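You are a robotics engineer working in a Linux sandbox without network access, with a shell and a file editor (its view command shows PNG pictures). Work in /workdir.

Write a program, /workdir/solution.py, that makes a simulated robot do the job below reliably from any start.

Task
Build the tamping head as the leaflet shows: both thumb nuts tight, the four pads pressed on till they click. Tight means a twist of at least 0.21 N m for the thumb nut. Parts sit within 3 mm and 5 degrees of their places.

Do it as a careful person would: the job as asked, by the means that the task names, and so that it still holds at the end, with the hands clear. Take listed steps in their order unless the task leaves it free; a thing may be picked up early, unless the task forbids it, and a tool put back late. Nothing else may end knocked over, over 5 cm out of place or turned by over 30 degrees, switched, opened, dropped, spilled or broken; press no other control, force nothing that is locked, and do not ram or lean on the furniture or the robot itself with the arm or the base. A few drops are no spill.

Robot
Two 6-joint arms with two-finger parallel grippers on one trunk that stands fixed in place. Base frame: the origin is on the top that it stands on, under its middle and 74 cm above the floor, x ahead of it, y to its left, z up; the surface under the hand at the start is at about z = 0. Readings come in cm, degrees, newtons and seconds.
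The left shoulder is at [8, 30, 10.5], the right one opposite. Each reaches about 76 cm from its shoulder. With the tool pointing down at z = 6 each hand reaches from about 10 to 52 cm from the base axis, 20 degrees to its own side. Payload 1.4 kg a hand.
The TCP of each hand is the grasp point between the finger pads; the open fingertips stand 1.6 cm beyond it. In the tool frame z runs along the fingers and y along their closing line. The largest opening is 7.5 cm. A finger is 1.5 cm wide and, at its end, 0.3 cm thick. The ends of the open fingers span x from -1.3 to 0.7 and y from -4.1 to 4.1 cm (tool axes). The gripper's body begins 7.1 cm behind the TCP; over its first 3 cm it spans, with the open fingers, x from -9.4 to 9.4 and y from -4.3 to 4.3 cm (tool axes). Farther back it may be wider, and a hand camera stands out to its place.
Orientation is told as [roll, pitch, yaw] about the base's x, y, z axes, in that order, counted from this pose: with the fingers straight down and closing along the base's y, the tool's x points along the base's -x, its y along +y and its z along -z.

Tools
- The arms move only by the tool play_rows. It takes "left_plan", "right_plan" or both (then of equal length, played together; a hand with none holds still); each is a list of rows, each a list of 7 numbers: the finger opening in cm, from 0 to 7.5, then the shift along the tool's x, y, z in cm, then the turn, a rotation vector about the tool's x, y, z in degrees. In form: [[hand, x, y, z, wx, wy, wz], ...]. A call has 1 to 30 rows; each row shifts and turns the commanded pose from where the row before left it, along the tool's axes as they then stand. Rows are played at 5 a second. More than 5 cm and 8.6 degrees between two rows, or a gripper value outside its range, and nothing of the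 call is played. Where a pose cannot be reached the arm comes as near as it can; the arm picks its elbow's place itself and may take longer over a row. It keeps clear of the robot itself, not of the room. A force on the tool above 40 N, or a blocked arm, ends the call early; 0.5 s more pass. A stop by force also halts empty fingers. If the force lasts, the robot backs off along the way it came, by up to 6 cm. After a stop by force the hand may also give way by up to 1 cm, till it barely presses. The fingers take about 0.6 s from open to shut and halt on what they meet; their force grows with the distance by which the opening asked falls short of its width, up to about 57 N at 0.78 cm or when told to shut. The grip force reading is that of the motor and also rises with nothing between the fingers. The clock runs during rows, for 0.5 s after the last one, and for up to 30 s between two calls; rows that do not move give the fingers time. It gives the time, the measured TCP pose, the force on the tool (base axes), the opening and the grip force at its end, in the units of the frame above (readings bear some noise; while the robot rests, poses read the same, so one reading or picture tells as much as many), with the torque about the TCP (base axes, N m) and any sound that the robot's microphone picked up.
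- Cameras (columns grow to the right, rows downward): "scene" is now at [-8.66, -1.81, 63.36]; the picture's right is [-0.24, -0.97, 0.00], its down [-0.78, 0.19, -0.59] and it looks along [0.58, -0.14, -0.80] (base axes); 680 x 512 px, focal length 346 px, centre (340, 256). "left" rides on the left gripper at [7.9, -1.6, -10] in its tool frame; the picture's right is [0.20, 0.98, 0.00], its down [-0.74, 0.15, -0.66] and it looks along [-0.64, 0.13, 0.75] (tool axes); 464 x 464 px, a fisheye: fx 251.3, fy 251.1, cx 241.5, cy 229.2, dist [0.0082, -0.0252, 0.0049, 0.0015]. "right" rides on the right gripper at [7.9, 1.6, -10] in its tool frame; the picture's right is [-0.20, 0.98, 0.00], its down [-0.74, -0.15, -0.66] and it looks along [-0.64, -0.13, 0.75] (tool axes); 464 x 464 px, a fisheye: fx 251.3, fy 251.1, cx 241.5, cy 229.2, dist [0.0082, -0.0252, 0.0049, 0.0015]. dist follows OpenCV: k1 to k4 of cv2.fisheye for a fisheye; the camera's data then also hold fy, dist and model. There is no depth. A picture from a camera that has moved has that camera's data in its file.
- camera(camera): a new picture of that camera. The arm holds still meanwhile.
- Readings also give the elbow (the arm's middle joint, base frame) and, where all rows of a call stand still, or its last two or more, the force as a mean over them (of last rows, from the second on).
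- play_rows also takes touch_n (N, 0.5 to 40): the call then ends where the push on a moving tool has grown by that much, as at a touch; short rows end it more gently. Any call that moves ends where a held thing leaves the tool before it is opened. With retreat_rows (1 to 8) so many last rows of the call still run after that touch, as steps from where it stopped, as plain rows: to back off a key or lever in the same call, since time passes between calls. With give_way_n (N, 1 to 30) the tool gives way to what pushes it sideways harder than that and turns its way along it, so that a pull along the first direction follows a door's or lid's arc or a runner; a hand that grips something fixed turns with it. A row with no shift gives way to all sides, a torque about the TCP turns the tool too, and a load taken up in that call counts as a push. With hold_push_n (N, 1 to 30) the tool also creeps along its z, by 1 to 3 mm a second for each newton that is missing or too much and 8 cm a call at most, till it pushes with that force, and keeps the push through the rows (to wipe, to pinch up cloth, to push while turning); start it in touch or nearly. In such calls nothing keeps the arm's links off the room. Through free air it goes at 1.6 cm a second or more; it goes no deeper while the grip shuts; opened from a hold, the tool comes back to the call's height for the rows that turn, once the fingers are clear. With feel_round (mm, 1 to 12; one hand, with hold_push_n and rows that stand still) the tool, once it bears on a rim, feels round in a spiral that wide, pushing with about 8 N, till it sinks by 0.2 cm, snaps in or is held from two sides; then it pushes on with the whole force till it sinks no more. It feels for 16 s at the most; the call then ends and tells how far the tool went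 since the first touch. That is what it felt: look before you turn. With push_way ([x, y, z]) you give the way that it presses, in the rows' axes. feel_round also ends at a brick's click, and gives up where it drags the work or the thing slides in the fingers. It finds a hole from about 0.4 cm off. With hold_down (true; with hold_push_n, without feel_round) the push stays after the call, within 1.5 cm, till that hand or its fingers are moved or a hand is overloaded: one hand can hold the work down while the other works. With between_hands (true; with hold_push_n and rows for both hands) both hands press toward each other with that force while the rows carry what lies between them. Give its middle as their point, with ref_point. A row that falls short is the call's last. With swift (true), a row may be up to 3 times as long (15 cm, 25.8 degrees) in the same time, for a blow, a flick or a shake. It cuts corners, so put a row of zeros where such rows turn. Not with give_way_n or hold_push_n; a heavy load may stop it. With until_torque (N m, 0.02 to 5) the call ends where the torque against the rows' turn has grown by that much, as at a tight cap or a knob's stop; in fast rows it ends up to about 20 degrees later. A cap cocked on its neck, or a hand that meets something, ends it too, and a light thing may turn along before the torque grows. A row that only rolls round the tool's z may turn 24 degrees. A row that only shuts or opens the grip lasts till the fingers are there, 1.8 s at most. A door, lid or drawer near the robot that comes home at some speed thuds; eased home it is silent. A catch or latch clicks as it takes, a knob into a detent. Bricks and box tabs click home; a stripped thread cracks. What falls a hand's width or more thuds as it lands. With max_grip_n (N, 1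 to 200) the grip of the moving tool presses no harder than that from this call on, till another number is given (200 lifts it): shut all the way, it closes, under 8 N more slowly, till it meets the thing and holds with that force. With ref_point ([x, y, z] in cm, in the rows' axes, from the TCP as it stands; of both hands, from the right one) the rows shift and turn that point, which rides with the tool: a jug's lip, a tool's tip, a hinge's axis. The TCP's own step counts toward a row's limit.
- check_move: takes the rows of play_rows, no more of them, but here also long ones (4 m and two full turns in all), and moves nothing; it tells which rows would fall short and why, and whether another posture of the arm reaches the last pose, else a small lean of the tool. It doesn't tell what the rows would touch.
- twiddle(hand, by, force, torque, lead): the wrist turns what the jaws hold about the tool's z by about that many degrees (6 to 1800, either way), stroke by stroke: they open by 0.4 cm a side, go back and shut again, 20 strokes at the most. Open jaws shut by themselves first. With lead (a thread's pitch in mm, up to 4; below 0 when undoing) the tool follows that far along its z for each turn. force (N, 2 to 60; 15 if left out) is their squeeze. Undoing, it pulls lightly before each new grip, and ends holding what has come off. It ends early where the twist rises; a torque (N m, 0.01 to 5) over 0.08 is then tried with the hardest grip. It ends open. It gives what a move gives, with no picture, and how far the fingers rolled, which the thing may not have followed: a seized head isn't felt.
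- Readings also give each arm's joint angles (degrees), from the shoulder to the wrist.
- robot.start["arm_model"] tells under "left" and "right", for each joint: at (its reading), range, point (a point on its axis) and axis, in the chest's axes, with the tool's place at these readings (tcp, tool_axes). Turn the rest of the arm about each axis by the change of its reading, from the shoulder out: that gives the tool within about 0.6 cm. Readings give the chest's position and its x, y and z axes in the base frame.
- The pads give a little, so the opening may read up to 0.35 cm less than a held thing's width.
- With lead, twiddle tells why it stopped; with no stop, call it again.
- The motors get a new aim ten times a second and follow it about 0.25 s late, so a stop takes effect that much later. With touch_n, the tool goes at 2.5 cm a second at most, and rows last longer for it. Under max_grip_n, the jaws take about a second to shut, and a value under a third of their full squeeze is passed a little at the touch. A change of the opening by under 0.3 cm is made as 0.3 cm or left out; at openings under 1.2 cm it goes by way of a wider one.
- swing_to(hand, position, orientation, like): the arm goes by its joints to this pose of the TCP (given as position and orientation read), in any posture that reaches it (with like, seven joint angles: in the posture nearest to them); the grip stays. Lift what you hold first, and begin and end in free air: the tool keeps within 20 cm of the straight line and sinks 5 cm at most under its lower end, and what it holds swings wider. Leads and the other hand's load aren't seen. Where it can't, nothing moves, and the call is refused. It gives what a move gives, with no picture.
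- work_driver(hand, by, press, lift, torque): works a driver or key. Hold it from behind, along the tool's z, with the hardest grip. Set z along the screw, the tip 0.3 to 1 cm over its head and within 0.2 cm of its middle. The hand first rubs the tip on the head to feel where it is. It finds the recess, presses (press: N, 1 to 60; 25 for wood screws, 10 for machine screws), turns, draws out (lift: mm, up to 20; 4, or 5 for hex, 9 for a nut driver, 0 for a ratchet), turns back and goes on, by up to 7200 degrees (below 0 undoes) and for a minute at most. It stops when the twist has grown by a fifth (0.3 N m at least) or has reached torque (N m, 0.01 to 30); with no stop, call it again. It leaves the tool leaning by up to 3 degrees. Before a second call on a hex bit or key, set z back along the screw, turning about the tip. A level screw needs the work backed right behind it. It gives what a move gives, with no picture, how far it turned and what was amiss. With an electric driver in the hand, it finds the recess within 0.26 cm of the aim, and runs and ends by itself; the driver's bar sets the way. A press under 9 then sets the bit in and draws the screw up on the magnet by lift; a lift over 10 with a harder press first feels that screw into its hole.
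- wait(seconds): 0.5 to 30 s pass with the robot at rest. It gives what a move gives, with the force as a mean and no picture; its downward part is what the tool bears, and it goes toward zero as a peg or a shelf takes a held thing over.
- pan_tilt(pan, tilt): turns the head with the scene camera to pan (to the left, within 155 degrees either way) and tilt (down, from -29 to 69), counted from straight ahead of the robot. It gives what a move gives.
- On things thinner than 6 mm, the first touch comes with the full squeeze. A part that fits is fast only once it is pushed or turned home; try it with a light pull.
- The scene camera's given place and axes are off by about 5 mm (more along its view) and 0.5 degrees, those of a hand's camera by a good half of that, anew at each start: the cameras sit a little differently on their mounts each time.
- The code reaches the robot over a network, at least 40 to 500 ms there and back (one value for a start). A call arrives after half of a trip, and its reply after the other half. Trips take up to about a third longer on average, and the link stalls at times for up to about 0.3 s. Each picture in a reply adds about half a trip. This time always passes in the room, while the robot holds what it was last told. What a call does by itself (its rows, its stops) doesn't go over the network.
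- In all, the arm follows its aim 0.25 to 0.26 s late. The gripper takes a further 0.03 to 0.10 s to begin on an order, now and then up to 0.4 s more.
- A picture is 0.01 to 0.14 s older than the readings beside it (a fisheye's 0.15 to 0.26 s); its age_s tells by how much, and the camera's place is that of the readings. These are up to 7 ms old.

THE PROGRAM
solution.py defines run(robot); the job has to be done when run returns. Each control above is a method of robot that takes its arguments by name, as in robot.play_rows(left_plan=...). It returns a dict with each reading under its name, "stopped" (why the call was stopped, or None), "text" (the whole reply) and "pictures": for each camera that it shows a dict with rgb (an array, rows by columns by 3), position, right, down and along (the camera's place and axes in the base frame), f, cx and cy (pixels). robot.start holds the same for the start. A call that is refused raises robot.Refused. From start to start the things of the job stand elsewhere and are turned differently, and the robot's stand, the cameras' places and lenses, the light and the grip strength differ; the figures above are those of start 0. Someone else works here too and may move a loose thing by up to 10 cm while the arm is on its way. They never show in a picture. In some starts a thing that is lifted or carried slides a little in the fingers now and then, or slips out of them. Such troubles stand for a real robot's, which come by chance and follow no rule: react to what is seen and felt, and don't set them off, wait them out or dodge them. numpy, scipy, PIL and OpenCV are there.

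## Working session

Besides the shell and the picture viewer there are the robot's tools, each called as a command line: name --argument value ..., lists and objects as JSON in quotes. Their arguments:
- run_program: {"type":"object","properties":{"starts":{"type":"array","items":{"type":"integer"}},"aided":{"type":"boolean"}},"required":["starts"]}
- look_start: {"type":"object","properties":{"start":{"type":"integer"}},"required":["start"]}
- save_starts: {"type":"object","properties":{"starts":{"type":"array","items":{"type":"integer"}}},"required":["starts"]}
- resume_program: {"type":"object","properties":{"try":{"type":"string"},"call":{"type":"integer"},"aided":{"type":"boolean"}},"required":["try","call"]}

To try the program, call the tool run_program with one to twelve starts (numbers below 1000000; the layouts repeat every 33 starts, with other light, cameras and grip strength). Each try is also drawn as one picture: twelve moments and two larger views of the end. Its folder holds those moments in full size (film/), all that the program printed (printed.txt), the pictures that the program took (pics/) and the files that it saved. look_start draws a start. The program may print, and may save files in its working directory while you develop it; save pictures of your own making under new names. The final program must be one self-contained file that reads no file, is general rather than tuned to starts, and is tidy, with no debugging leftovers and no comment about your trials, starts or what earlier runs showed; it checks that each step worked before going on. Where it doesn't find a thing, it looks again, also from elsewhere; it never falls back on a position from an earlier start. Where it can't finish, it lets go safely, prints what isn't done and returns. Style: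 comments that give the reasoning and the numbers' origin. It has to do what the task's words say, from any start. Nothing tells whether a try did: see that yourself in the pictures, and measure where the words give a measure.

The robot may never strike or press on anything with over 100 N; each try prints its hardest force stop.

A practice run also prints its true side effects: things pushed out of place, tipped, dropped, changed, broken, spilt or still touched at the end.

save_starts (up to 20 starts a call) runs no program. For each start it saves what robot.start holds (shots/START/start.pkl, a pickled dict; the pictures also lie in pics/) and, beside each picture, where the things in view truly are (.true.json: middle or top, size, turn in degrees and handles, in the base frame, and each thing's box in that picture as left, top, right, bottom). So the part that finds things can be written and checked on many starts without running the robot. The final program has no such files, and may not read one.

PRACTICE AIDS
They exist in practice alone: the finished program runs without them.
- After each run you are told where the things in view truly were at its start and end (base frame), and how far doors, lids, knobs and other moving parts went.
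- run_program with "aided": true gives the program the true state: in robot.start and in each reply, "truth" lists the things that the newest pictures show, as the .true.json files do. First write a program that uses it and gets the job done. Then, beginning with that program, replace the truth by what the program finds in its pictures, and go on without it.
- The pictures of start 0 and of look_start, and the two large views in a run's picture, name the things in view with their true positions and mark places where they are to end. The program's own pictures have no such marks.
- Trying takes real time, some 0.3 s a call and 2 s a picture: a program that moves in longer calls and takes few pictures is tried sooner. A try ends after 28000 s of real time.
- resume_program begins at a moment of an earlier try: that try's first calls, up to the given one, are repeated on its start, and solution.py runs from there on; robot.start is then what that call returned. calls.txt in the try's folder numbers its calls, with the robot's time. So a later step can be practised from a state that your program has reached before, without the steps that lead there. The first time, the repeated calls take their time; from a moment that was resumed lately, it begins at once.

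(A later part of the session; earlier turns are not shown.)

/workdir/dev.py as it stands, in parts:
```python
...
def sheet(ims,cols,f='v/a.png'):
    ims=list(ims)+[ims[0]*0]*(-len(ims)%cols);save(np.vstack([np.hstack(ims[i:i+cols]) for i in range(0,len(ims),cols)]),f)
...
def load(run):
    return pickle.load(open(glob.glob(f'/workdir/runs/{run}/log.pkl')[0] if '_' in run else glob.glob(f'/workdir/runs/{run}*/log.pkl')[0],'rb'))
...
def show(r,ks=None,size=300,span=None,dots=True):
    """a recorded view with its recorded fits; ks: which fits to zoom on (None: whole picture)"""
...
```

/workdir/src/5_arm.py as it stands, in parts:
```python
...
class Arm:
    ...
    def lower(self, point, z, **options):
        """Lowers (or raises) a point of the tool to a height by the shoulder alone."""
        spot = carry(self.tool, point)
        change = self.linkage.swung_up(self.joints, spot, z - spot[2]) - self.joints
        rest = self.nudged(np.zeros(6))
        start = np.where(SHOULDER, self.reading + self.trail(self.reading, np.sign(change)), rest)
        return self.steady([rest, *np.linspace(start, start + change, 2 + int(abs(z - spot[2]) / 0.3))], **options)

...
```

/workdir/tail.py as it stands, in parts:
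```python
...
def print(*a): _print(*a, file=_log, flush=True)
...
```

```bash
cd /workdir && cat src/8_bench.py; cat dev.py
```

```text
# ---------------------------------------------------------------------------- the bench

PARTS = {BARREL: 4, ROD: 4, PLATE: 1, NUT: 2, PAD: 4}
FURNITURE = {LEAFLET: 1, CARTON: 3, HOLDER: 1}
# How far the arms are swung outward (at first they are only drawn up), and the head's pans and tilts.
SURVEY = [(None, [(0, 50), (-45, 60), (45, 60)]), (-20, [(-80, 60), (80, 60)]), (40, [(-30, 45), (30, 45)])]
NOOKS = [(42, 45, 0), (15, 48, 0), (-2, 12, 0), (50, 14, 0), (24, 14, 0)]  # where a hand looks, on its own side
SURE = 0.8  # a thing in plain sight scores about 1, and look-alikes stay under this


def standing(thing, doubt):
    """The covariance of a thing that stands flat on the mat."""
    return deviations(doubt, doubt, 0.06, 0.1, 0.1, 2.5 * doubt if thing.kind.symmetry else 0.01)


def upright(frame, z=None):
    return pose((0, 0, heading(frame[:3, 0])), (*frame[:2, 3], frame[2, 3] if z is None else z))


def stock(sightings, wanted, least, known):
    """The likeliest things among sightings from several views, each at the mean of its places."""
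    things = []
    for score, thing in sorted(sightings, key=lambda sighting: -sighting[0]):
        if score < least or sum(other.kind is thing.kind for other in things) >= wanted.get(thing.kind, 0):
            continue
        twins = [other.place for other_score, other in sightings
                 if other.kind is thing.kind and other_score > 0.9 * score and length(other.place - thing.place) < 3]
        thing = Thing(thing.kind, pose(thing.frame[:3, :3], np.mean(twins, 0)))
        if not any(clash(thing, other) for other in things + known):
            things.append(thing)
    return things


class Bench:
    """What stands where, and how the arms get about between it."""

    def __init__(self, robot):
        self.robot = robot
        self.arms = [SeeingArm(robot, side) for side in ('left', 'right')]
        self.furniture = []
        self.loose = []  # parts on the mat
        self.fitted = []  # parts on the manifold, in its frame
        self.stood = []  # places where parts have been taken from the mat
        self.mislaid = False  # whether a part has gone from where it was known to be

    def other(self, arm):
        return self.arms[arm is self.arms[0]]

    def ready_arms(self):
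        return [arm for arm in self.arms if arm.calibrated]

    def parts(self, kind):
        return [thing for thing in self.loose if thing.kind is kind]

    def work(self):
        return [Thing(MANIFOLD, np.eye(4))] + self.fitted

    def work_solids(self, arm, *without):
        work = [] if arm.manifold is None else self.work()
        return [solid for thing in work if thing not in without for solid in thing.solids(arm.manifold)]

    def loose_solids(self, *without):
        return [solid for thing in self.loose if thing not in without for solid in thing.solids()]

    def fixtures(self, arm, *without):
        """All that is in an arm's way, but for the moving links of the other one."""
        return (self.loose_solids(*without) + self.work_solids(arm, *without) + ROBOT + [foot(self.other(arm))]
                + [solid for thing in self.furniture for solid in thing.solids()])

    def obstacles(self, arm):
        other = self.other(arm)
        return self.fixtures(arm) + arm_solids(other, other.joints)

    # ---- getting about

    def travel(self, arm, goal):
        if not arm.follow(route(arm, goal, self.obstacles(arm))):
            raise Trouble(f'the {arm.side} arm was stopped on its way')

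    def park(self, arm, outward=15, solids=()):
        """Stows an arm, swung about so far outward as the room allows."""
        shoulder = arm.linkage.points[0]
        postures = np.tile(STOWED, (25, 1))
        postures[:, 0] = arm.joints[0]
        if outward is not None:
            postures[:, 0] = arm.linkage.swivel_to(shoulder + turns(Z, np.sign(shoulder[1]) * outward) @ X)
        aside = np.arange(-12, 13) * 7.5
        postures[:, 0] += aside
        gaps = clearance(arm.balls(postures, WIDE_OPEN, arm.held), self.obstacles(arm) + list(solids))
        goal = postures[np.argmax(gaps - abs(aside) / 100)]
        if abs(goal - arm.joints).max() > 6:
            self.travel(arm, goal)

    def make_room(self, arm, joints):
        """Parks the other arm where it leaves room for a posture of this one."""
        self.park(self.other(arm), solids=arm_solids(arm, joints))

    # ---- looking from the head

    def lacking(self):
        """How many parts of each kind are neither fitted nor in a hand."""
        placed = self.fitted + [arm.held for arm in self.arms if arm.held]
        return {kind: count - sum(thing.kind is kind for thing in placed) for kind, count in PARTS.items()}

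    def unfound(self):
        return [kind for kind, count in self.lacking().items() if count > len(self.parts(kind))]

    def head_view(self, pan, tilt):
        self.robot.pan_tilt(pan=pan, tilt=tilt)
        view = View(self.robot.camera(camera='scene')['pictures']['scene'])
        view.blockers = MAST
        return view

    def survey(self):
        """Finds the loose parts, and the first time all else. Where one is missed, the arms may have hidden it."""
        first, sightings, self.mislaid = self.arms[0].manifold is None, [], False
        kinds = [kind for kind, count in self.lacking().items() if count] + ([MANIFOLD, *FURNITURE] if first else [])
        for outward, looks in SURVEY:
            for arm in self.arms:
                self.park(arm, outward)
            for pan, tilt in looks:
                view = self.head_view(pan, tilt)
                view.blockers = MAST + ([] if first else self.work_solids(self.arms[0]))
                sightings += spot(view, kinds, (35, 0), 65)
            if first:  # the leaflet faces the robot from beyond the parts
                sightings = [(score, thing) for score, thing in sightings
                             if thing.kind is not LEAFLET or inv(thing.frame)[1, 3] < -25]
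                self.furniture = stock(sightings, FURNITURE, 0.6, [])
                for manifold in stock(sightings, {MANIFOLD: 1}, SURE, []):
                    for arm in self.arms:
                        arm.manifold = manifold.frame
            if self.arms[0].manifold is not None:
                known = self.furniture + [Thing(MANIFOLD, self.arms[0].manifold)]
                self.loose = stock(sightings, self.lacking(), SURE if looks is not SURVEY[-1][1] else 0.4, known)
                print('survey', outward, [k.name for k in self.unfound()], [(t.kind.name, *t.place[:2].round().tolist()) for t in self.furniture])  #DBG
                if not self.unfound() and any(thing.kind is LEAFLET for thing in self.furniture):
                    return
        if self.arms[0].manifold is None:
            raise Trouble('the manifold is nowhere to be seen')

    def find_manifold(self):
        """Someone may have moved it by up to 10 cm. Both arms then have to look at it anew."""
        for arm in self.arms:
            self.park(arm)
        was = self.arms[0].manifold
        view = self.head_view(float(heading(was[:3, 3] + 15 * X)), 52)
        fits = [view.find(was, joint_outline(self.work()), deviations(distance, distance, 0.4, 0.5, 0.5, 2 * distance))
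                for distance in (1.5, 4.5)]
        best = max(fits, key=lambda fit: fit.share)
        print('find manifold', to_step(inv(was) @ best.frame), best.share)  #DBG
        for arm in self.arms:
            arm.calibrated = False
            if best.good(0.4):
                arm.manifold = upright(best.frame, 0)

    # ---- looking from a hand

    def calibrate(self, arm):
        """Shows the manifold to the hand's camera from unlike postures, to learn the arm's errors."""
        arm.loosen(1.0, 1.8)
        arm.opening = WIDE_OPEN
        ends = carry(arm.manifold, box((-15.5, 15.5), [0], [DECK]))
        self.park(self.other(arm))
        fingers, seen = False, 0
        for joints in lookouts(arm, ends, self.obstacles(arm), 7, (15, 28)):
            self.travel(arm, joints)
            view = arm.look()
            fingers = fingers or arm.sight_fingers(view)
            seen += self.sight_work(arm, view) is not None
        arm.calibrated = fingers and seen >= 4
        print('calibrated', arm.side, fingers, seen, arm.errors[:6], to_step(arm.manifold))  #DBG

    def sight_work(self, arm, view):
        view.blockers = arm.in_the_way() + self.loose_solids() + (arm.held.solids(arm.tool) if arm.held else [])
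        return arm.sight_manifold(view, joint_outline(self.work()))

    def refine(self, arm, view, thing, doubt):
        """Finds just where a part stands on the mat. Tells whether it is there, or None if out of sight."""
        view.blockers = (arm.in_the_way() + self.loose_solids(thing) + self.work_solids(arm) + MAST
                         + (arm.held.solids(arm.tool) if arm.held else []))
        if len(view.visible(thing.frame, thing.kind.outline)) < 22:
            return None
        fit = arm.sight(view, thing.frame, thing.kind.outline, standing(thing, doubt))
        if fit.good():
            thing.frame, thing.doubt = upright(fit.frame), 0.4
        return fit.good()

    def look_around(self, arm, place):
        """Brings the parts around a place up to date, as someone may have moved one. Returns those
        that should be in sight and are not."""
        view = arm.look()
        for thing in self.furniture:
            if thing.kind.outline and thing.solids()[0].distance(place) < 10:
                self.refine(arm, view, thing, thing.doubt)
        around = sorted((thing for thing in self.loose if length((thing.place - place)[:2]) < 15),
                        key=lambda thing: length(thing.place - place))
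        gone = [thing for thing in around if self.refine(arm, view, thing, thing.doubt) is False]
        kinds = {thing.kind for thing in gone} | set(self.unfound())
        view.blockers = arm.in_the_way() + self.work_solids(arm) + MAST
        for score, seen in spot(view, kinds, place, 32) if kinds else []:
            known = [thing for thing in self.loose if thing not in gone] + self.furniture + [Thing(MANIFOLD, arm.manifold)]
            if score < 0.5 or any(clash(seen, thing) for thing in known) or not self.refine(arm, view, seen, 0.5):
                continue
            was = [thing for thing in gone if thing.kind is seen.kind]
            if was:
                thing = min(was, key=lambda thing: length(thing.place - seen.place))
                print('moved', thing.kind.name, thing.place, seen.place)  #DBG
                thing.frame = seen.frame
                gone.remove(thing)
            elif seen.kind in self.unfound():
                self.loose.append(seen)
        return gone

    def visit(self, arm, place):
        """Looks around a place from on high. Parts that are missed there are struck off."""
        for joints in lookouts(arm, place + 9 * circle(4), self.obstacles(arm), 1, (20, 30)):
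            self.travel(arm, joints)
            for thing in self.look_around(arm, place):
                self.loose.remove(thing)
                self.mislaid = True
        self.park(arm)

    def search(self, kind):
        """Looks for a part from the head, and failing that from the hands."""
        self.survey()
        for nook, arm in itertools.product(NOOKS, self.arms):
            if self.parts(kind):
                return
            self.visit(arm, np.array(nook) * (1, np.sign(arm.stated.points[0][1]), 1))
        if not self.parts(kind):
            raise Trouble(f'no {kind.name} is to be seen')
import glob,pickle,json,time
for _f in sorted(glob.glob('/workdir/src/[0-9]*.py')): exec(compile(open(_f).read(),_f,'exec'))
from PIL import Image
np.set_printoptions(precision=2,suppress=True,linewidth=170)
def save(a,f): Image.fromarray(np.clip(a,0,255).astype(np.uint8)).save(f)
def crop(v,items,size=300,span=None,dots=True):
    """items: list of (frame,outline); zoomed crop with the samples drawn"""
    D=[(v.visible(f,o),*v.drawn(f,v.visible(f,o))) for f,o in items];P=np.vstack([d[1] for d in D])
    if not len(P): return np.zeros((size,size,3),np.uint8)
    c=(P.min(0)+P.max(0))/2;span=span or (P.max(0)-P.min(0)).max()*1.25+8;k=size/span
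    A=np.array([[k,0,size/2-k*c[0]],[0,k,size/2-k*c[1]]]);im=np.clip(cv2.warpAffine(v.image,A,(size,size),flags=cv2.INTER_CUBIC),0,255).astype(np.uint8)
    for e,p,n in D:
        if not len(e) or not dots: continue
        f,st=v.edges_near(p,n,e[:,9:],2);ok=(st>1)&(abs(((f-p)*n).sum(1))<1)
        for q,o in zip(p,ok): cv2.circle(im,tuple(np.int32((q@A[:,:2].T+A[:,2])*16)),16,(0,255,0) if o else (255,0,0),-1,cv2.LINE_AA,4)
    return im
def sheet(ims,cols,f='v/a.png'):
    ims=list(ims)+[ims[0]*0]*(-len(ims)%cols);save(np.vstack([np.hstack(ims[i:i+cols]) for i in range(0,len(ims),cols)]),f)
KN={'cylinder barrel':BARREL,'piston rod':ROD,'tamping pad':PAD,'thumb nut':NUT,'guide plate':PLATE,'air manifold':MANIFOLD}

def truth(s):
    T={}
    for c in('scene','left','right'):
        for t in json.load(open(f'/workdir/shots/{s}/pics/000_{c}.true.json'))['things']:
            if t['name'] in KN: T[tuple(t['centre'])]=Thing(KN[t['name']],pose((0,0,t['yaw']),(*t['centre'][:2],0)))
    return list(T.values())
def load(run):
    return pickle.load(open(glob.glob(f'/workdir/runs/{run}/log.pkl')[0] if '_' in run else glob.glob(f'/workdir/runs/{run}*/log.pkl')[0],'rb'))
def asview(r,k=-1):
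    v=View(r['pic']);f=r['fits'][k] if r['fits'] else None
    v.frame=f['camera'] if f else r['tool']@r['mount']
    if f: v.blockers=[Solid(*b) for b in f['blockers']]
    return v
def show(r,ks=None,size=300,span=None,dots=True):
    """a recorded view with its recorded fits; ks: which fits to zoom on (None: whole picture)"""
    im=View(r['pic']).image;F=r['fits'] if ks is None else [r['fits'][k] for k in ks]
    P=np.vstack([f['px'] for f in F]+[np.zeros((0,2))])
    if ks is None or not len(P): c=np.array([232,232.]);span=464
    else: c=(P.min(0)+P.max(0))/2;span=span or (P.max(0)-P.min(0)).max()*1.3+10
    k=size/span;A=np.array([[k,0,size/2-k*c[0]],[0,k,size/2-k*c[1]]]);im=np.clip(cv2.warpAffine(im,A,(size,size),flags=cv2.INTER_CUBIC),0,255).astype(np.uint8)
    for f in F if dots else []:
        for q,o in zip(f['px'],f['ok']): cv2.circle(im,tuple(np.int32((q@A[:,:2].T+A[:,2])*16)),14,(0,255,0) if o else (255,0,0),-1,cv2.LINE_AA,4)
    cv2.putText(im,str(r['n']),(2,12),0,.4,(255,255,0));return im
def lags(L,start=None):
    """per play_rows call: side, n, commands (all rows), reading before, reading after, reply"""
    start=start or list(L['marks'].values())[0]['start'];out=[];K={h:Linkage(start,h) for h in('left','right')};C={};Q={}
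    rd=lambda r,h:pose(Rotation.from_euler('xyz',r[h+'_orientation'],degrees=True).as_matrix()@DOWN,r[h+'_position'])
    for n,k,kw,r in L['calls']:
        if k=='swing_to': h=kw['hand'];C[h]=pose(Rotation.from_euler('xyz',kw['orientation'],degrees=True).as_matrix()@DOWN,kw['position']);Q[h]=K[h].solve(rd(r,h))
        if k=='play_rows':
            h='left' if 'left_plan' in kw else 'right';cs=[]
            if h not in C: continue
            for row in kw[h+'_plan']: C[h]=C[h]@to_pose(np.array(row[1:]));cs.append(C[h])
            q=K[h].solve(rd(r,h));out.append(dict(h=h,n=n,c=K[h].solve(np.array(cs)),q0=Q[h],q=q,r=r,K=K[h]));Q[h]=q
            if 'now the measured' in r['text']: C[h]=rd(r,h)
    return out
def plot(x,y,c=None,ylim=None,title='',size=(230,260),xlim=None):
    W,H=size;im=np.full((H,W,3),255,np.uint8);x=np.asarray(x,float);y=np.asarray(y,float);xl=xlim or (x.min(),x.max()+1e-6);yl=ylim or (y.min(),y.max()+1e-6)
    fx=lambda a:int(8+(a-xl[0])/(xl[1]-xl[0])*(W-16));fy=lambda a:int(H-14-(a-yl[0])/(yl[1]-yl[0])*(H-28))
    for g in np.arange(np.ceil(yl[0]*2),yl[1]*2+.01)/2 if yl[1]-yl[0]<6 else np.linspace(*yl,5): cv2.line(im,(0,fy(g)),(W,fy(g)),(150,)*3 if g==0 else (225,)*3)
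    for i in range(len(x)): cv2.circle(im,(fx(x[i]),fy(y[i])),2,c[i] if c else (0,0,0),-1)
    cv2.putText(im,f'{title} y{yl[0]:.1f}..{yl[1]:.1f}',(2,11),0,.38,(0,0,0));cv2.putText(im,f'x {xl[0]:.2f}..{xl[1]:.2f}',(2,H-3),0,.38,(0,0,0));im[:,-1]=0;return im
def lagrows(L,start,m=None):
    """(side,n,joint,direction,lag,load) for joints that ended a call moving"""
    K={h:Linkage(start,h) for h in('left','right')};out=[]
    rd=lambda r,h:pose(Rotation.from_euler('xyz',r[h+'_orientation'],degrees=True).as_matrix()@DOWN,r[h+'_position'])
    C={h:K[h].place(a['command']) for h,a in zip(('left','right'),m['arms'])} if m else {};Q={h:a['reading'] for h,a in zip(('left','right'),m['arms'])} if m else {}
    for n,k,kw,r in L['calls']:
        if k=='swing_to': h=kw['hand'];C[h]=pose(Rotation.from_euler('xyz',kw['orientation'],degrees=True).as_matrix()@DOWN,kw['position']);Q[h]=K[h].solve(rd(r,h))
        if k!='play_rows': continue
        h='left' if 'left_plan' in kw else 'right'
        if h not in C: continue
        cs=[C[h]]
        for row in kw[h+'_plan']: C[h]=C[h]@to_pose(np.array(row[1:]));cs.append(C[h])
        cs=K[h].solve(np.array(cs));q=K[h].solve(rd(r,h))
        if 'now the measured' in r['text']: C[h]=rd(r,h)
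        elif 'out of reach' not in r['text']:
            for j in range(6):
                d=np.diff(cs[:,j]);d=d[:-4] if j==1 and len(d)>4 else d;d=d[abs(d)>.02]
                if len(d) and abs(q[j]-Q[h][j])>.5 and (np.sign(d[-3:])==np.sign(q[j]-Q[h][j])).all(): out.append((h=='right',n,j,np.sign(d[-1]),cs[-1,j]-q[j],K[h].loads(q)[j],abs(d[-1]),len(cs)-1))
        Q[h]=q
    return np.array(out,float)
def trace(L,st,m,h,lo,hi):
    K=Linkage(st,h);a=m['arms'][h=='right'] if m else None;C=K.place(a['command']) if m else None;Q=a['reading'] if m else None
    rd=lambda r:pose(Rotation.from_euler('xyz',r[h+'_orientation'],degrees=True).as_matrix()@DOWN,r[h+'_position'])
    for n,k,kw,r in L['calls']:
        if k=='swing_to' and kw['hand']==h: C=pose(Rotation.from_euler('xyz',kw['orientation'],degrees=True).as_matrix()@DOWN,kw['position']);Q=K.solve(rd(r))
        if k!='play_rows' or h+'_plan' not in kw: continue
        c0=K.solve(C)
        for row in kw[h+'_plan']: C=C@to_pose(np.array(row[1:]))
        q=K.solve(rd(r));c=K.solve(C)
        if lo<=n<=hi: print(n,len(kw[h+'_plan']),'dc',c-c0,'dq',q-Q,'lag',c-q)
        Q=q
        if 'now the measured' in r['text']: C=rd(r)
S=lambda s:pickle.load(open(f'/workdir/shots/{s}/start.pkl','rb'))
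class Fake: pass
def offline(folder,name):
    """the job as it was at a mark, without a robot"""
    m=load(folder)['marks'][name];r=Fake();r.start=m['start'];job=Job(r);K={k.name:k for k in CUES};T=lambda t:t and Thing(K[t[0]],*t[1:])
    job.loose,job.fitted,job.furniture=[T(t) for t in m['loose']],[T(t) for t in m['fitted']],[T(t) for t in m['furniture'] if isinstance(t,tuple)]
    for a,d in zip(job.arms,m['arms']): a.state[:]=d.pop('state');d['held']=T(d['held']);a.__dict__.update(d)
    return job
```

```bash
cd /workdir && sed -i 's/a.__dict__.update(d)$/a.__dict__.update(d);a.linkage=a.stated.moved(a.footing(a.errors))/' dev.py && tail -3 dev.py && sed -n '/MARK tight/,$p' runs/036_start2/log.txt | cut -c1-230 | head -120; ls runs/036_start2
```

```text
    job.loose,job.fitted,job.furniture=[T(t) for t in m['loose']],[T(t) for t in m['fitted']],[T(t) for t in m['furniture'] if isinstance(t,tuple)]
    for a,d in zip(job.arms,m['arms']): a.state[:]=d.pop('state');d['held']=T(d['held']);a.__dict__.update(d);a.linkage=a.stated.moved(a.footing(a.errors))
    return job
MARK tight call 2286
plan pad 0.0 right [ 23.96 -53.46] 10 -9.0
  picked [ 0.07  0.12 -0.08 -0.29  0.11 -0.16] 3.2 2298
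  held [ 0.09 -0.1   0.08 -0.04 -0.03 -0.  ] 0.23 7
  held [ 0.19 -0.23  0.07 -1.9  -1.6   0.  ] 0.36 9
  held [ 0.16 -0.18 -0.03 -0.66 -0.51 -0.01] 0.89 32
  work [ 0.1   0.14  0.01  0.14 -0.03  0.25] 0.63 189
  held [ 0.01 -0.02 -0.02 -0.23 -0.16  0.01] 0.89 32
  work [0.09 0.07 0.02 0.14 0.04 0.11] 0.71 201
  dip [0. 0.] [-0.01 -0.06] z -0.80 press 0.14 [0.68 1.55 0.08] 2308
  press 6 [ 0.07  0.05  0.04  1.05  1.7  -0.18] [-1.3, 0.2, 6.1]
  press 12 [ 0.02  0.03 -0.06  1.18  1.85 -0.31] [0.8, -0.2, 13.8]
  press 18 [ 0.    0.02 -0.13  1.05  2.16 -0.3 ] [-1.6, -1.5, 19.4]
  press 24 [-0.16  0.14 -0.44  1.63  2.73 -0.58] [2.0, -1.0, 25.3]
  press 28 [-0.12  0.14 -0.53  1.79  2.85 -0.68] [-1.1, -2.0, 28.8]
  press 32 [-0.13  0.15 -0.55  1.73  2.93 -0.7 ] [-0.4, -1.8, 34.1]
  held [ 0.05 -0.06  0.05 -3.26 -2.68 -0.01] 0.94 34
  work [ 0.08  0.07  0.02  0.14 -0.03  0.01] 0.70 195
  held [ 0.02 -0.03 -0.02 -0.5  -0.36  0.01] 0.93 38
  work [0.04 0.09 0.05 0.15 0.01 0.04] 0.72 200
  dip [-0.06 -0.15] [-0.02 -0.06] z -0.43 press 0.93 [ 0.65  0.86 -0.39] 2321
  press 6 [ 0.03 -0.01  0.48  0.75  0.86 -0.23] [-1.7, -1.6, 4.7]
  press 12 [ 0.03  0.03 -0.06  0.86  1.05 -0.16] [-1.0, 0.2, 10.6]
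  press 18 [-0.01 -0.   -0.11  0.94  1.11 -0.31] [0.2, -1.5, 19.2]
  press 24 [-0.09  0.06 -0.35  1.27  1.5  -0.32] [-1.2, -0.8, 25.9]
  press 28 [-0.14  0.12 -0.53  1.53  1.82 -0.32] [1.1, -0.1, 29.2]
  press 32 [-0.13  0.12 -0.56  1.53  1.82 -0.23] [0.7, -0.4, 35.2]
  held [ 0.06 -0.07  0.06 -2.99 -2.55 -0.02] 0.98 40
  work [ 0.04  0.06  0.04  0.11 -0.01  0.12] 0.62 157
  held [ 0.03 -0.05 -0.05 -0.79 -0.7   0.01] 0.98 40
  work [ 0.08  0.09  0.07  0.13 -0.07  0.12] 0.74 168
  dip [0.06 0.15] [-0.16 -0.  ] z -0.47 press 0.82 [0.47 1.06 0.82] 2343
  press 6 [-0.02 -0.13  0.35  0.36  0.98  0.75] [0.4, 0.9, 6.9]
  press 12 [-0.   -0.09 -0.06  0.43  1.07  0.79] [-1.6, -1.7, 10.8]
  press 18 [-0.   -0.09 -0.11  0.52  1.11  0.75] [0.6, -0.4, 21.4]
  press 24 [-0.   -0.06 -0.21  0.62  1.31  0.78] [-0.2, -1.0, 26.8]
  press 28 [-0.1   0.03 -0.42  0.95  1.7   0.75] [0.7, -0.8, 28.9]
  press 32 [-0.07  0.02 -0.52  1.11  1.83  0.85] [0.7, -2.2, 33.5]
  held [ 0.04 -0.03  0.09 -2.1  -1.79 -0.02] 0.78 32
  work [ 0.08  0.08  0.05  0.12 -0.07  0.03] 0.68 148
  held [ 0.03 -0.04 -0.06 -0.54 -0.51  0.01] 0.88 36
  work [ 0.15  0.12  0.04  0.16 -0.09  0.07] 0.72 157
  dip [-0.18  0.06] [-0.26 -0.16] z -0.61 press 0.48 [0.75 0.88 0.9 ] 2369
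  press 6 [ 0.13 -0.09  0.18  0.45  0.85  1.15] [0.0, -1.7, 6.3]
  press 12 [ 0.11 -0.17 -0.05  0.63  0.8   0.86] [-1.9, -2.1, 12.6]
  press 18 [ 0.14 -0.16 -0.09  0.57  0.88  0.9 ] [0.9, -1.1, 20.5]
  press 24 [ 0.06 -0.09 -0.2   0.75  1.14  0.9 ] [0.4, -0.6, 27.4]
  press 28 [ 0.02 -0.1  -0.38  1.06  1.39  0.84] [0.0, -0.2, 30.3]
  press 32 [ 0.08 -0.04 -0.49  1.16  1.59  0.94] [-0.3, -0.7, 35.0]
TROUBLE a pad does not go home 2376 ~~~~~~~~~^^^^^^^^^^^^^
MARK trouble2376 call 2376
Trying again, as a pad does not go home.
TROUBLE the right arm was stopped on its way 2381 ^^^^^^^^^^^^^^^^^^^^^^^^^^^^^^^^^^^^^^^^
MARK trouble2381 call 2381
Trying again, as the right arm was stopped on its way.
TROUBLE the right arm was stopped on its way 2385 ^^^^^^^^^^^^^^^^^^^^^^^^^^^^^^^^^^^^^^^^
MARK trouble2385 call 2385
Trying again, as the right arm was stopped on its way.
TROUBLE the right arm was stopped on its way 2389 ^^^^^^^^^^^^^^^^^^^^^^^^^^^^^^^^^^^^^^^^
MARK trouble2389 call 2389
Trying again, as the right arm was stopped on its way.
TROUBLE the right arm was stopped on its way 2393 ^^^^^^^^^^^^^^^^^^^^^^^^^^^^^^^^^^^^^^^^
MARK trouble2393 call 2393
Trying again, as the right arm was stopped on its way.
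TROUBLE the right arm was stopped on its way 2397 ^^^^^^^^^^^^^^^^^^^^^^^^^^^^^^^^^^^^^^^^
MARK trouble2397 call 2397
Trying again, as the right arm was stopped on its way.
TROUBLE the right arm was stopped on its way 2401 ^^^^^^^^^^^^^^^^^^^^^^^^^^^^^^^^^^^^^^^^
MARK trouble2401 call 2401
Trying again, as the right arm was stopped on its way.
TROUBLE the right arm was stopped on its way 2405 ^^^^^^^^^^^^^^^^^^^^^^^^^^^^^^^^^^^^^^^^
MARK trouble2405 call 2405
Giving up, as the right arm was stopped on its way. Not done: pressing the pads on.
TROUBLE the right arm was stopped on its way 2409 ^^^^^^^^^^^^^^^^^^^^^^^^^^^^^^^^^^^^^^^^
MARK trouble2409 call 2409
Trying again, as the right arm was stopped on its way.
TROUBLE the right arm was stopped on its way 2413 ^^^^^^^^^^^^^^^^^^^^^^^^^^^^^^^^^^^^^^^^
MARK trouble2413 call 2413
Trying again, as the right arm was stopped on its way.
TROUBLE the right arm was stopped on its way 2417 ^^^^^^^^^^^^^^^^^^^^^^^^^^^^^^^^^^^^^^^^
MARK trouble2417 call 2417
Trying again, as the right arm was stopped on its way.
TROUBLE the right arm was stopped on its way 2421 ^^^^^^^^^^^^^^^^^^^^^^^^^^^^^^^^^^^^^^^^
MARK trouble2421 call 2421
Trying again, as the right arm was stopped on its way.
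TROUBLE the right arm was stopped on its way 2425 ^^^^^^^^^^^^^^^^^^^^^^^^^^^^^^^^^^^^^^^^
MARK trouble2425 call 2425
Trying again, as the right arm was stopped on its way.
TROUBLE the right arm was stopped on its way 2429 ^^^^^^^^^^^^^^^^^^^^^^^^^^^^^^^^^^^^^^^^
MARK trouble2429 call 2429
Trying again, as the right arm was stopped on its way.
TROUBLE the right arm was stopped on its way 2433 ^^^^^^^^^^^^^^^^^^^^^^^^^^^^^^^^^^^^^^^^
MARK trouble2433 call 2433
Trying again, as the right arm was stopped on its way.
TROUBLE the right arm was stopped on its way 2437 ^^^^^^^^^^^^^^^^^^^^^^^^^^^^^^^^^^^^^^^^
MARK trouble2437 call 2437
The hands could not be withdrawn, as the right arm was stopped on its way.
MARK end call 2437
calls.txt
film
film.png
log.pkl
log.txt
pics
printed.txt
solution.py
```

```bash
cd /workdir && cat > t.py <<'E'
from dev import *
L=load('036_start2')
for n,k,kw,r in L['calls']:
    if 2306<=n<=2312: print(n,k,{a:b for a,b in kw.items() if 'plan' not in a}); print(r['text'][:900]); print(list(r))
import collections
c=collections.Counter()
for n,k,kw,r in L['calls']:
    for l in r['text'].split('\n'):
        if 'sound' in l.lower() or 'click' in l.lower() or 'heard' in l.lower() or 'thud' in l.lower(): c[l[:100]]+=1
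print(c)
E
python t.py; grep -h -i -E "click|thud|sound|heard" runs/03*/log.txt | sed 's/#[0-9]*//' | cut -c1-150 | sort | uniq -c | sort -rn | head
```

```text
2306 camera {'camera': 'right'}
taken
['stopped', 'text', 'taken']
2307 play_rows {}
time: 3848.0
left_position: [25.22, 35.2, 49.44]
left_orientation: [5.2, -78.7, 12.1]
left_contact_force: [-0.1, -2.1, 1.5]
left_wrist_torque: [-0.02, 0.05, 0.08]
left_finger_gap: 4.5
left_gripper_force: 0.1
left_joint angles: [-6.4, -26.1, 0.0, 55.7, 71.9, 100.8, 1.1]
left_elbow: [-3.5, 28.9, 34.21]
right_position: [27.36, -19.91, 13.72]
right_orientation: [-0.3, -9.4, 19.2]
right_contact_force: [-1.1, 0.7, -0.7]
right_wrist_torque: [0.04, 0.02, -0.03]
right_finger_gap: 4.08
right_gripper_force: 51.1
right_joint angles: [25.1, -6.9, 0.0, 107.4, 70.1, 91.2, 5.8]
right_elbow: [5.01, -30.5, 36.71]
right joints allow a turn about the tool's z of: [120.0, -130.0]
chest position: [-0.01, -0.02, 10.5]
chest axes: [[1.0, 0.0, 0.0], [0.0, 1.0, 0.0], [0.0, 0.0, 1.0]]
head pan, tilt: [45.1, 60.0]
['stopped', 'text', 'time', 'left_position', 'left_orientation', 'left_contact_force', 'left_wrist_torque', 'left_finger_gap', 'left_gripper_force', 'left_joint angles', 'left_elbow', 'right_position', 'right_orientation', 'right_contact_force', 'right_wrist_torque', 'right_finger_gap', 'right_gripper_force', 'right_joint angles', 'right_elbow', "right joints allow a turn about the tool's z of", 'chest position', 'chest axes', 'head pan, tilt']
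2308 play_rows {}
time: 3851.0
left_position: [25.23, 35.21, 49.44]
left_orientation: [5.2, -78.6, 12.1]
left_contact_force: [-0.4, -1.6, 2.2]
left_wrist_torque: [-0.02, 0.11, 0.07]
left_finger_gap: 4.5
left_gripper_force: 0.1
left_joint angles: [-6.4, -26.1, 0.0, 55.7, 71.9, 100.7, 1.1]
left_elbow: [-3.5, 28.9, 34.21]
right_position: [27.52, -19.9, 12.31]
right_orientation: [-1.0, -5.7, 19.3]
right_contact_force: [-1.9, 0.4, -0.6]
right_wrist_torque: [0.02, 0.03, -0.03]
right_finger_gap: 4.08
right_gripper_force: 51.3
right_joint angles: [25.1, -3.1, 0.0, 107.3, 70.3, 91.5, 5.8]
right_elbow: [6.48, -29.79, 36.9]
right joints allow a turn about the tool's z of: [120.0, -130.0]
chest position: [-0.01, -0.02, 10.5]
chest axes: [[1.0, 0.0, 0.0], [0.0, 1.0, 0.0], [0.0, 0.0, 1.0]]
head pan, tilt: [45.1, 60.0]
['stopped', 'text', 'time', 'left_position', 'left_orientation', 'left_contact_force', 'left_wrist_torque', 'left_finger_gap', 'left_gripper_force', 'left_joint angles', 'left_elbow', 'right_position', 'right_orientation', 'right_contact_force', 'right_wrist_torque', 'right_finger_gap', 'right_gripper_force', 'right_joint angles', 'right_elbow', "right joints allow a turn about the tool's z of", 'chest position', 'chest axes', 'head pan, tilt']
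2309 play_rows {}
time: 3853.1
left_position: [25.23, 35.21, 49.43]
left_orientation: [5.2, -78.6, 12.1]
left_contact_force: [0.4, -2.0, 2.3]
left_wrist_torque: [-0.04, 0.07, 0.04]
left_finger_gap: 4.5
left_gripper_force: 0.1
left_joint angles: [-6.4, -26.1, 0.0, 55.7, 71.9, 100.7, 1.1]
left_elbow: [-3.5, 28.9, 34.21]
right_position: [27.47, -19.76, 12.13]
right_orientation: [-0.9, -5.3, 19.1]
right_contact_force: [-1.3, 0.2, 6.1]
right_wrist_torque: [0.05, -0.05, -0.02]
right_finger_gap: 4.08
right_gripper_force: 50.9
right_joint angles: [25.4, -2.8, 0.0, 107.4, 70.1, 91.5, 6.3]
right_elbow: [6.71, -29.7, 36.9]
right joints allow a turn about the tool's z of: [120.0, -130.0]
chest position: [-0.01, -0.02, 10.5]
chest axes: [[1.0, 0.0, 0.0001], [0.0, 1.0, 0.0], [-0.0001, 0.0, 1.0]]
head pan, tilt: [45.1, 60.0]
['stopped', 'text', 'time', 'left_position', 'left_orientation', 'left_contact_force', 'left_wrist_torque', 'left_finger_gap', 'left_gripper_force', 'left_joint angles', 'left_elbow', 'right_position', 'right_orientation', 'right_contact_force', 'right_wrist_torque', 'right_finger_gap', 'right_gripper_force', 'right_joint angles', 'right_elbow', "right joints allow a turn about the tool's z of", 'chest position', 'chest axes', 'head pan, tilt']
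2310 play_rows {}
time: 3855.1
left_position: [25.24, 35.22, 49.43]
left_orientation: [5.2, -78.6, 12.1]
left_contact_force: [-0.6, -2.0, 1.6]
left_wrist_torque: [-0.03, 0.07, 0.04]
left_finger_gap: 4.5
left_gripper_force: 0.1
left_joint angles: [-6.4, -26.1, 0.0, 55.7, 71.9, 100.7, 1.1]
left_elbow: [-3.5, 28.9, 34.21]
right_position: [27.44, -19.73, 12.03]
right_orientation: [-0.9, -5.1, 19.1]
right_contact_force: [0.8, -0.2, 13.8]
right_wrist_torque: [0.07, -0.12, 0.03]
right_finger_gap: 4.08
right_gripper_force: 51.6
right_joint angles: [25.4, -2.6, 0.0, 107.5, 70.1, 91.5, 6.3]
right_elbow: [6.7, -29.59, 36.9]
right joints allow a turn about the tool's z of: [120.0, -130.0]
chest position: [-0.01, -0.02, 10.5]
chest axes: [[1.0, 0.0, 0.0001], [0.0, 1.0, -0.0001], [-0.0001, 0.0001, 1.0]]
head pan, tilt: [45.1, 60.0]
['stopped', 'text', 'time', 'left_position', 'left_orientation', 'left_contact_force', 'left_wrist_torque', 'left_finger_gap', 'left_gripper_force', 'left_joint angles', 'left_elbow', 'right_position', 'right_orientation', 'right_contact_force', 'right_wrist_torque', 'right_finger_gap', 'right_gripper_force', 'right_joint angles', 'right_elbow', "right joints allow a turn about the tool's z of", 'chest position', 'chest axes', 'head pan, tilt']
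2311 play_rows {}
time: 3857.2
left_position: [25.24, 35.22, 49.42]
left_orientation: [5.2, -78.6, 12.1]
left_contact_force: [-1.0, -1.4, 1.2]
left_wrist_torque: [-0.01, 0.08, 0.04]
left_finger_gap: 4.5
left_gripper_force: 0.0
left_joint angles: [-6.5, -26.1, 0.0, 55.7, 71.9, 100.7, 1.1]
left_elbow: [-3.5, 28.9, 34.21]
right_position: [27.44, -19.72, 11.96]
right_orientation: [-1.1, -5.0, 19.1]
right_contact_force: [-1.6, -1.5, 19.4]
right_wrist_torque: [0.18, -0.25, 0.07]
right_finger_gap: 4.08
right_gripper_force: 50.9
right_joint angles: [25.5, -2.4, 0.0, 107.5, 70.0, 91.6, 6.4]
right_elbow: [6.8, -29.59, 36.91]
right joints allow a turn about the tool's z of: [110.0, -130.0]
chest position: [-0.01, -0.02, 10.5]
chest axes: [[1.0, 0.0, 0.0002], [0.0, 1.0, -0.0001], [-0.0002, 0.0001, 1.0]]
head pan, tilt: [45.1, 60.0]
heard: snap
['stopped', 'text', 'time', 'left_position', 'left_orientation', 'left_contact_force', 'left_wrist_torque', 'left_finger_gap', 'left_gripper_force', 'left_joint angles', 'left_elbow', 'right_position', 'right_orientation', 'right_contact_force', 'right_wrist_torque', 'right_finger_gap', 'right_gripper_force', 'right_joint angles', 'right_elbow', "right joints allow a turn about the tool's z of", 'chest position', 'chest axes', 'head pan, tilt', 'heard']
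2312 play_rows {}
time: 3859.2
left_position: [25.25, 35.22, 49.42]
left_orientation: [5.3, -78.6, 12.1]
left_contact_force: [-0.6, -1.2, 1.6]
left_wrist_torque: [-0.03, 0.07, 0.05]
left_finger_gap: 4.5
left_gripper_force: 0.0
left_joint angles: [-6.5, -26.1, 0.0, 55.8, 71.9, 100.7, 1.1]
left_elbow: [-3.5, 28.9, 34.21]
right_position: [27.29, -19.79, 11.66]
right_orientation: [-1.2, -4.2, 18.9]
right_contact_force: [2.0, -1.0, 25.3]
right_wrist_torque: [0.18, -0.31, 0.05]
right_finger_gap: 4.08
right_gripper_force: 51.2
right_joint angles: [25.6, -2.0, 0.0, 107.9, 70.0, 91.7, 6.7]
right_elbow: [6.99, -29.53, 36.9]
right joints allow a turn about the tool's z of: [110.0, -130.0]
chest position: [-0.01, -0.02, 10.5]
chest axes: [[1.0, 0.0, 0.0002], [0.0, 1.0, -0.0002], [-0.0002, 0.0002, 1.0]]
head pan, tilt: [45.1, 60.0]
['stopped', 'text', 'time', 'left_position', 'left_orientation', 'left_contact_force', 'left_wrist_torque', 'left_finger_gap', 'left_gripper_force', 'left_joint angles', 'left_elbow', 'right_position', 'right_orientation', 'right_contact_force', 'right_wrist_torque', 'right_finger_gap', 'right_gripper_force', 'right_joint angles', 'right_elbow', "right joints allow a turn about the tool's z of", 'chest position', 'chest axes', 'head pan, tilt']
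Counter({'heard: snap': 1})
```

```bash
cd /workdir && cat > t.py <<'E'
from dev import *
L=load('036_start2')
V=[r for r in L['views'] if r['n']>2286]
print([r['n'] for r in V])
sheet([show(r,None,464,dots=False) for r in V[:9]],3)
E
python t.py; ls runs/036_start2/film
```

```text
[2290, 2293, 2295, 2299, 2304, 2306, 2318, 2320, 2331, 2334, 2353, 2360, 2380, 2384, 2388, 2392, 2396, 2400, 2404, 2408, 2412, 2416, 2420, 2424, 2428, 2432, 2436]
00_0s.png
01_70s.png
02_177s.png
03_438s.png
04_746s.png
05_1025s.png
06_1406s.png
07_1918s.png
08_2484s.png
09_3053s.png
10_3562s.png
11_4092s.png
```

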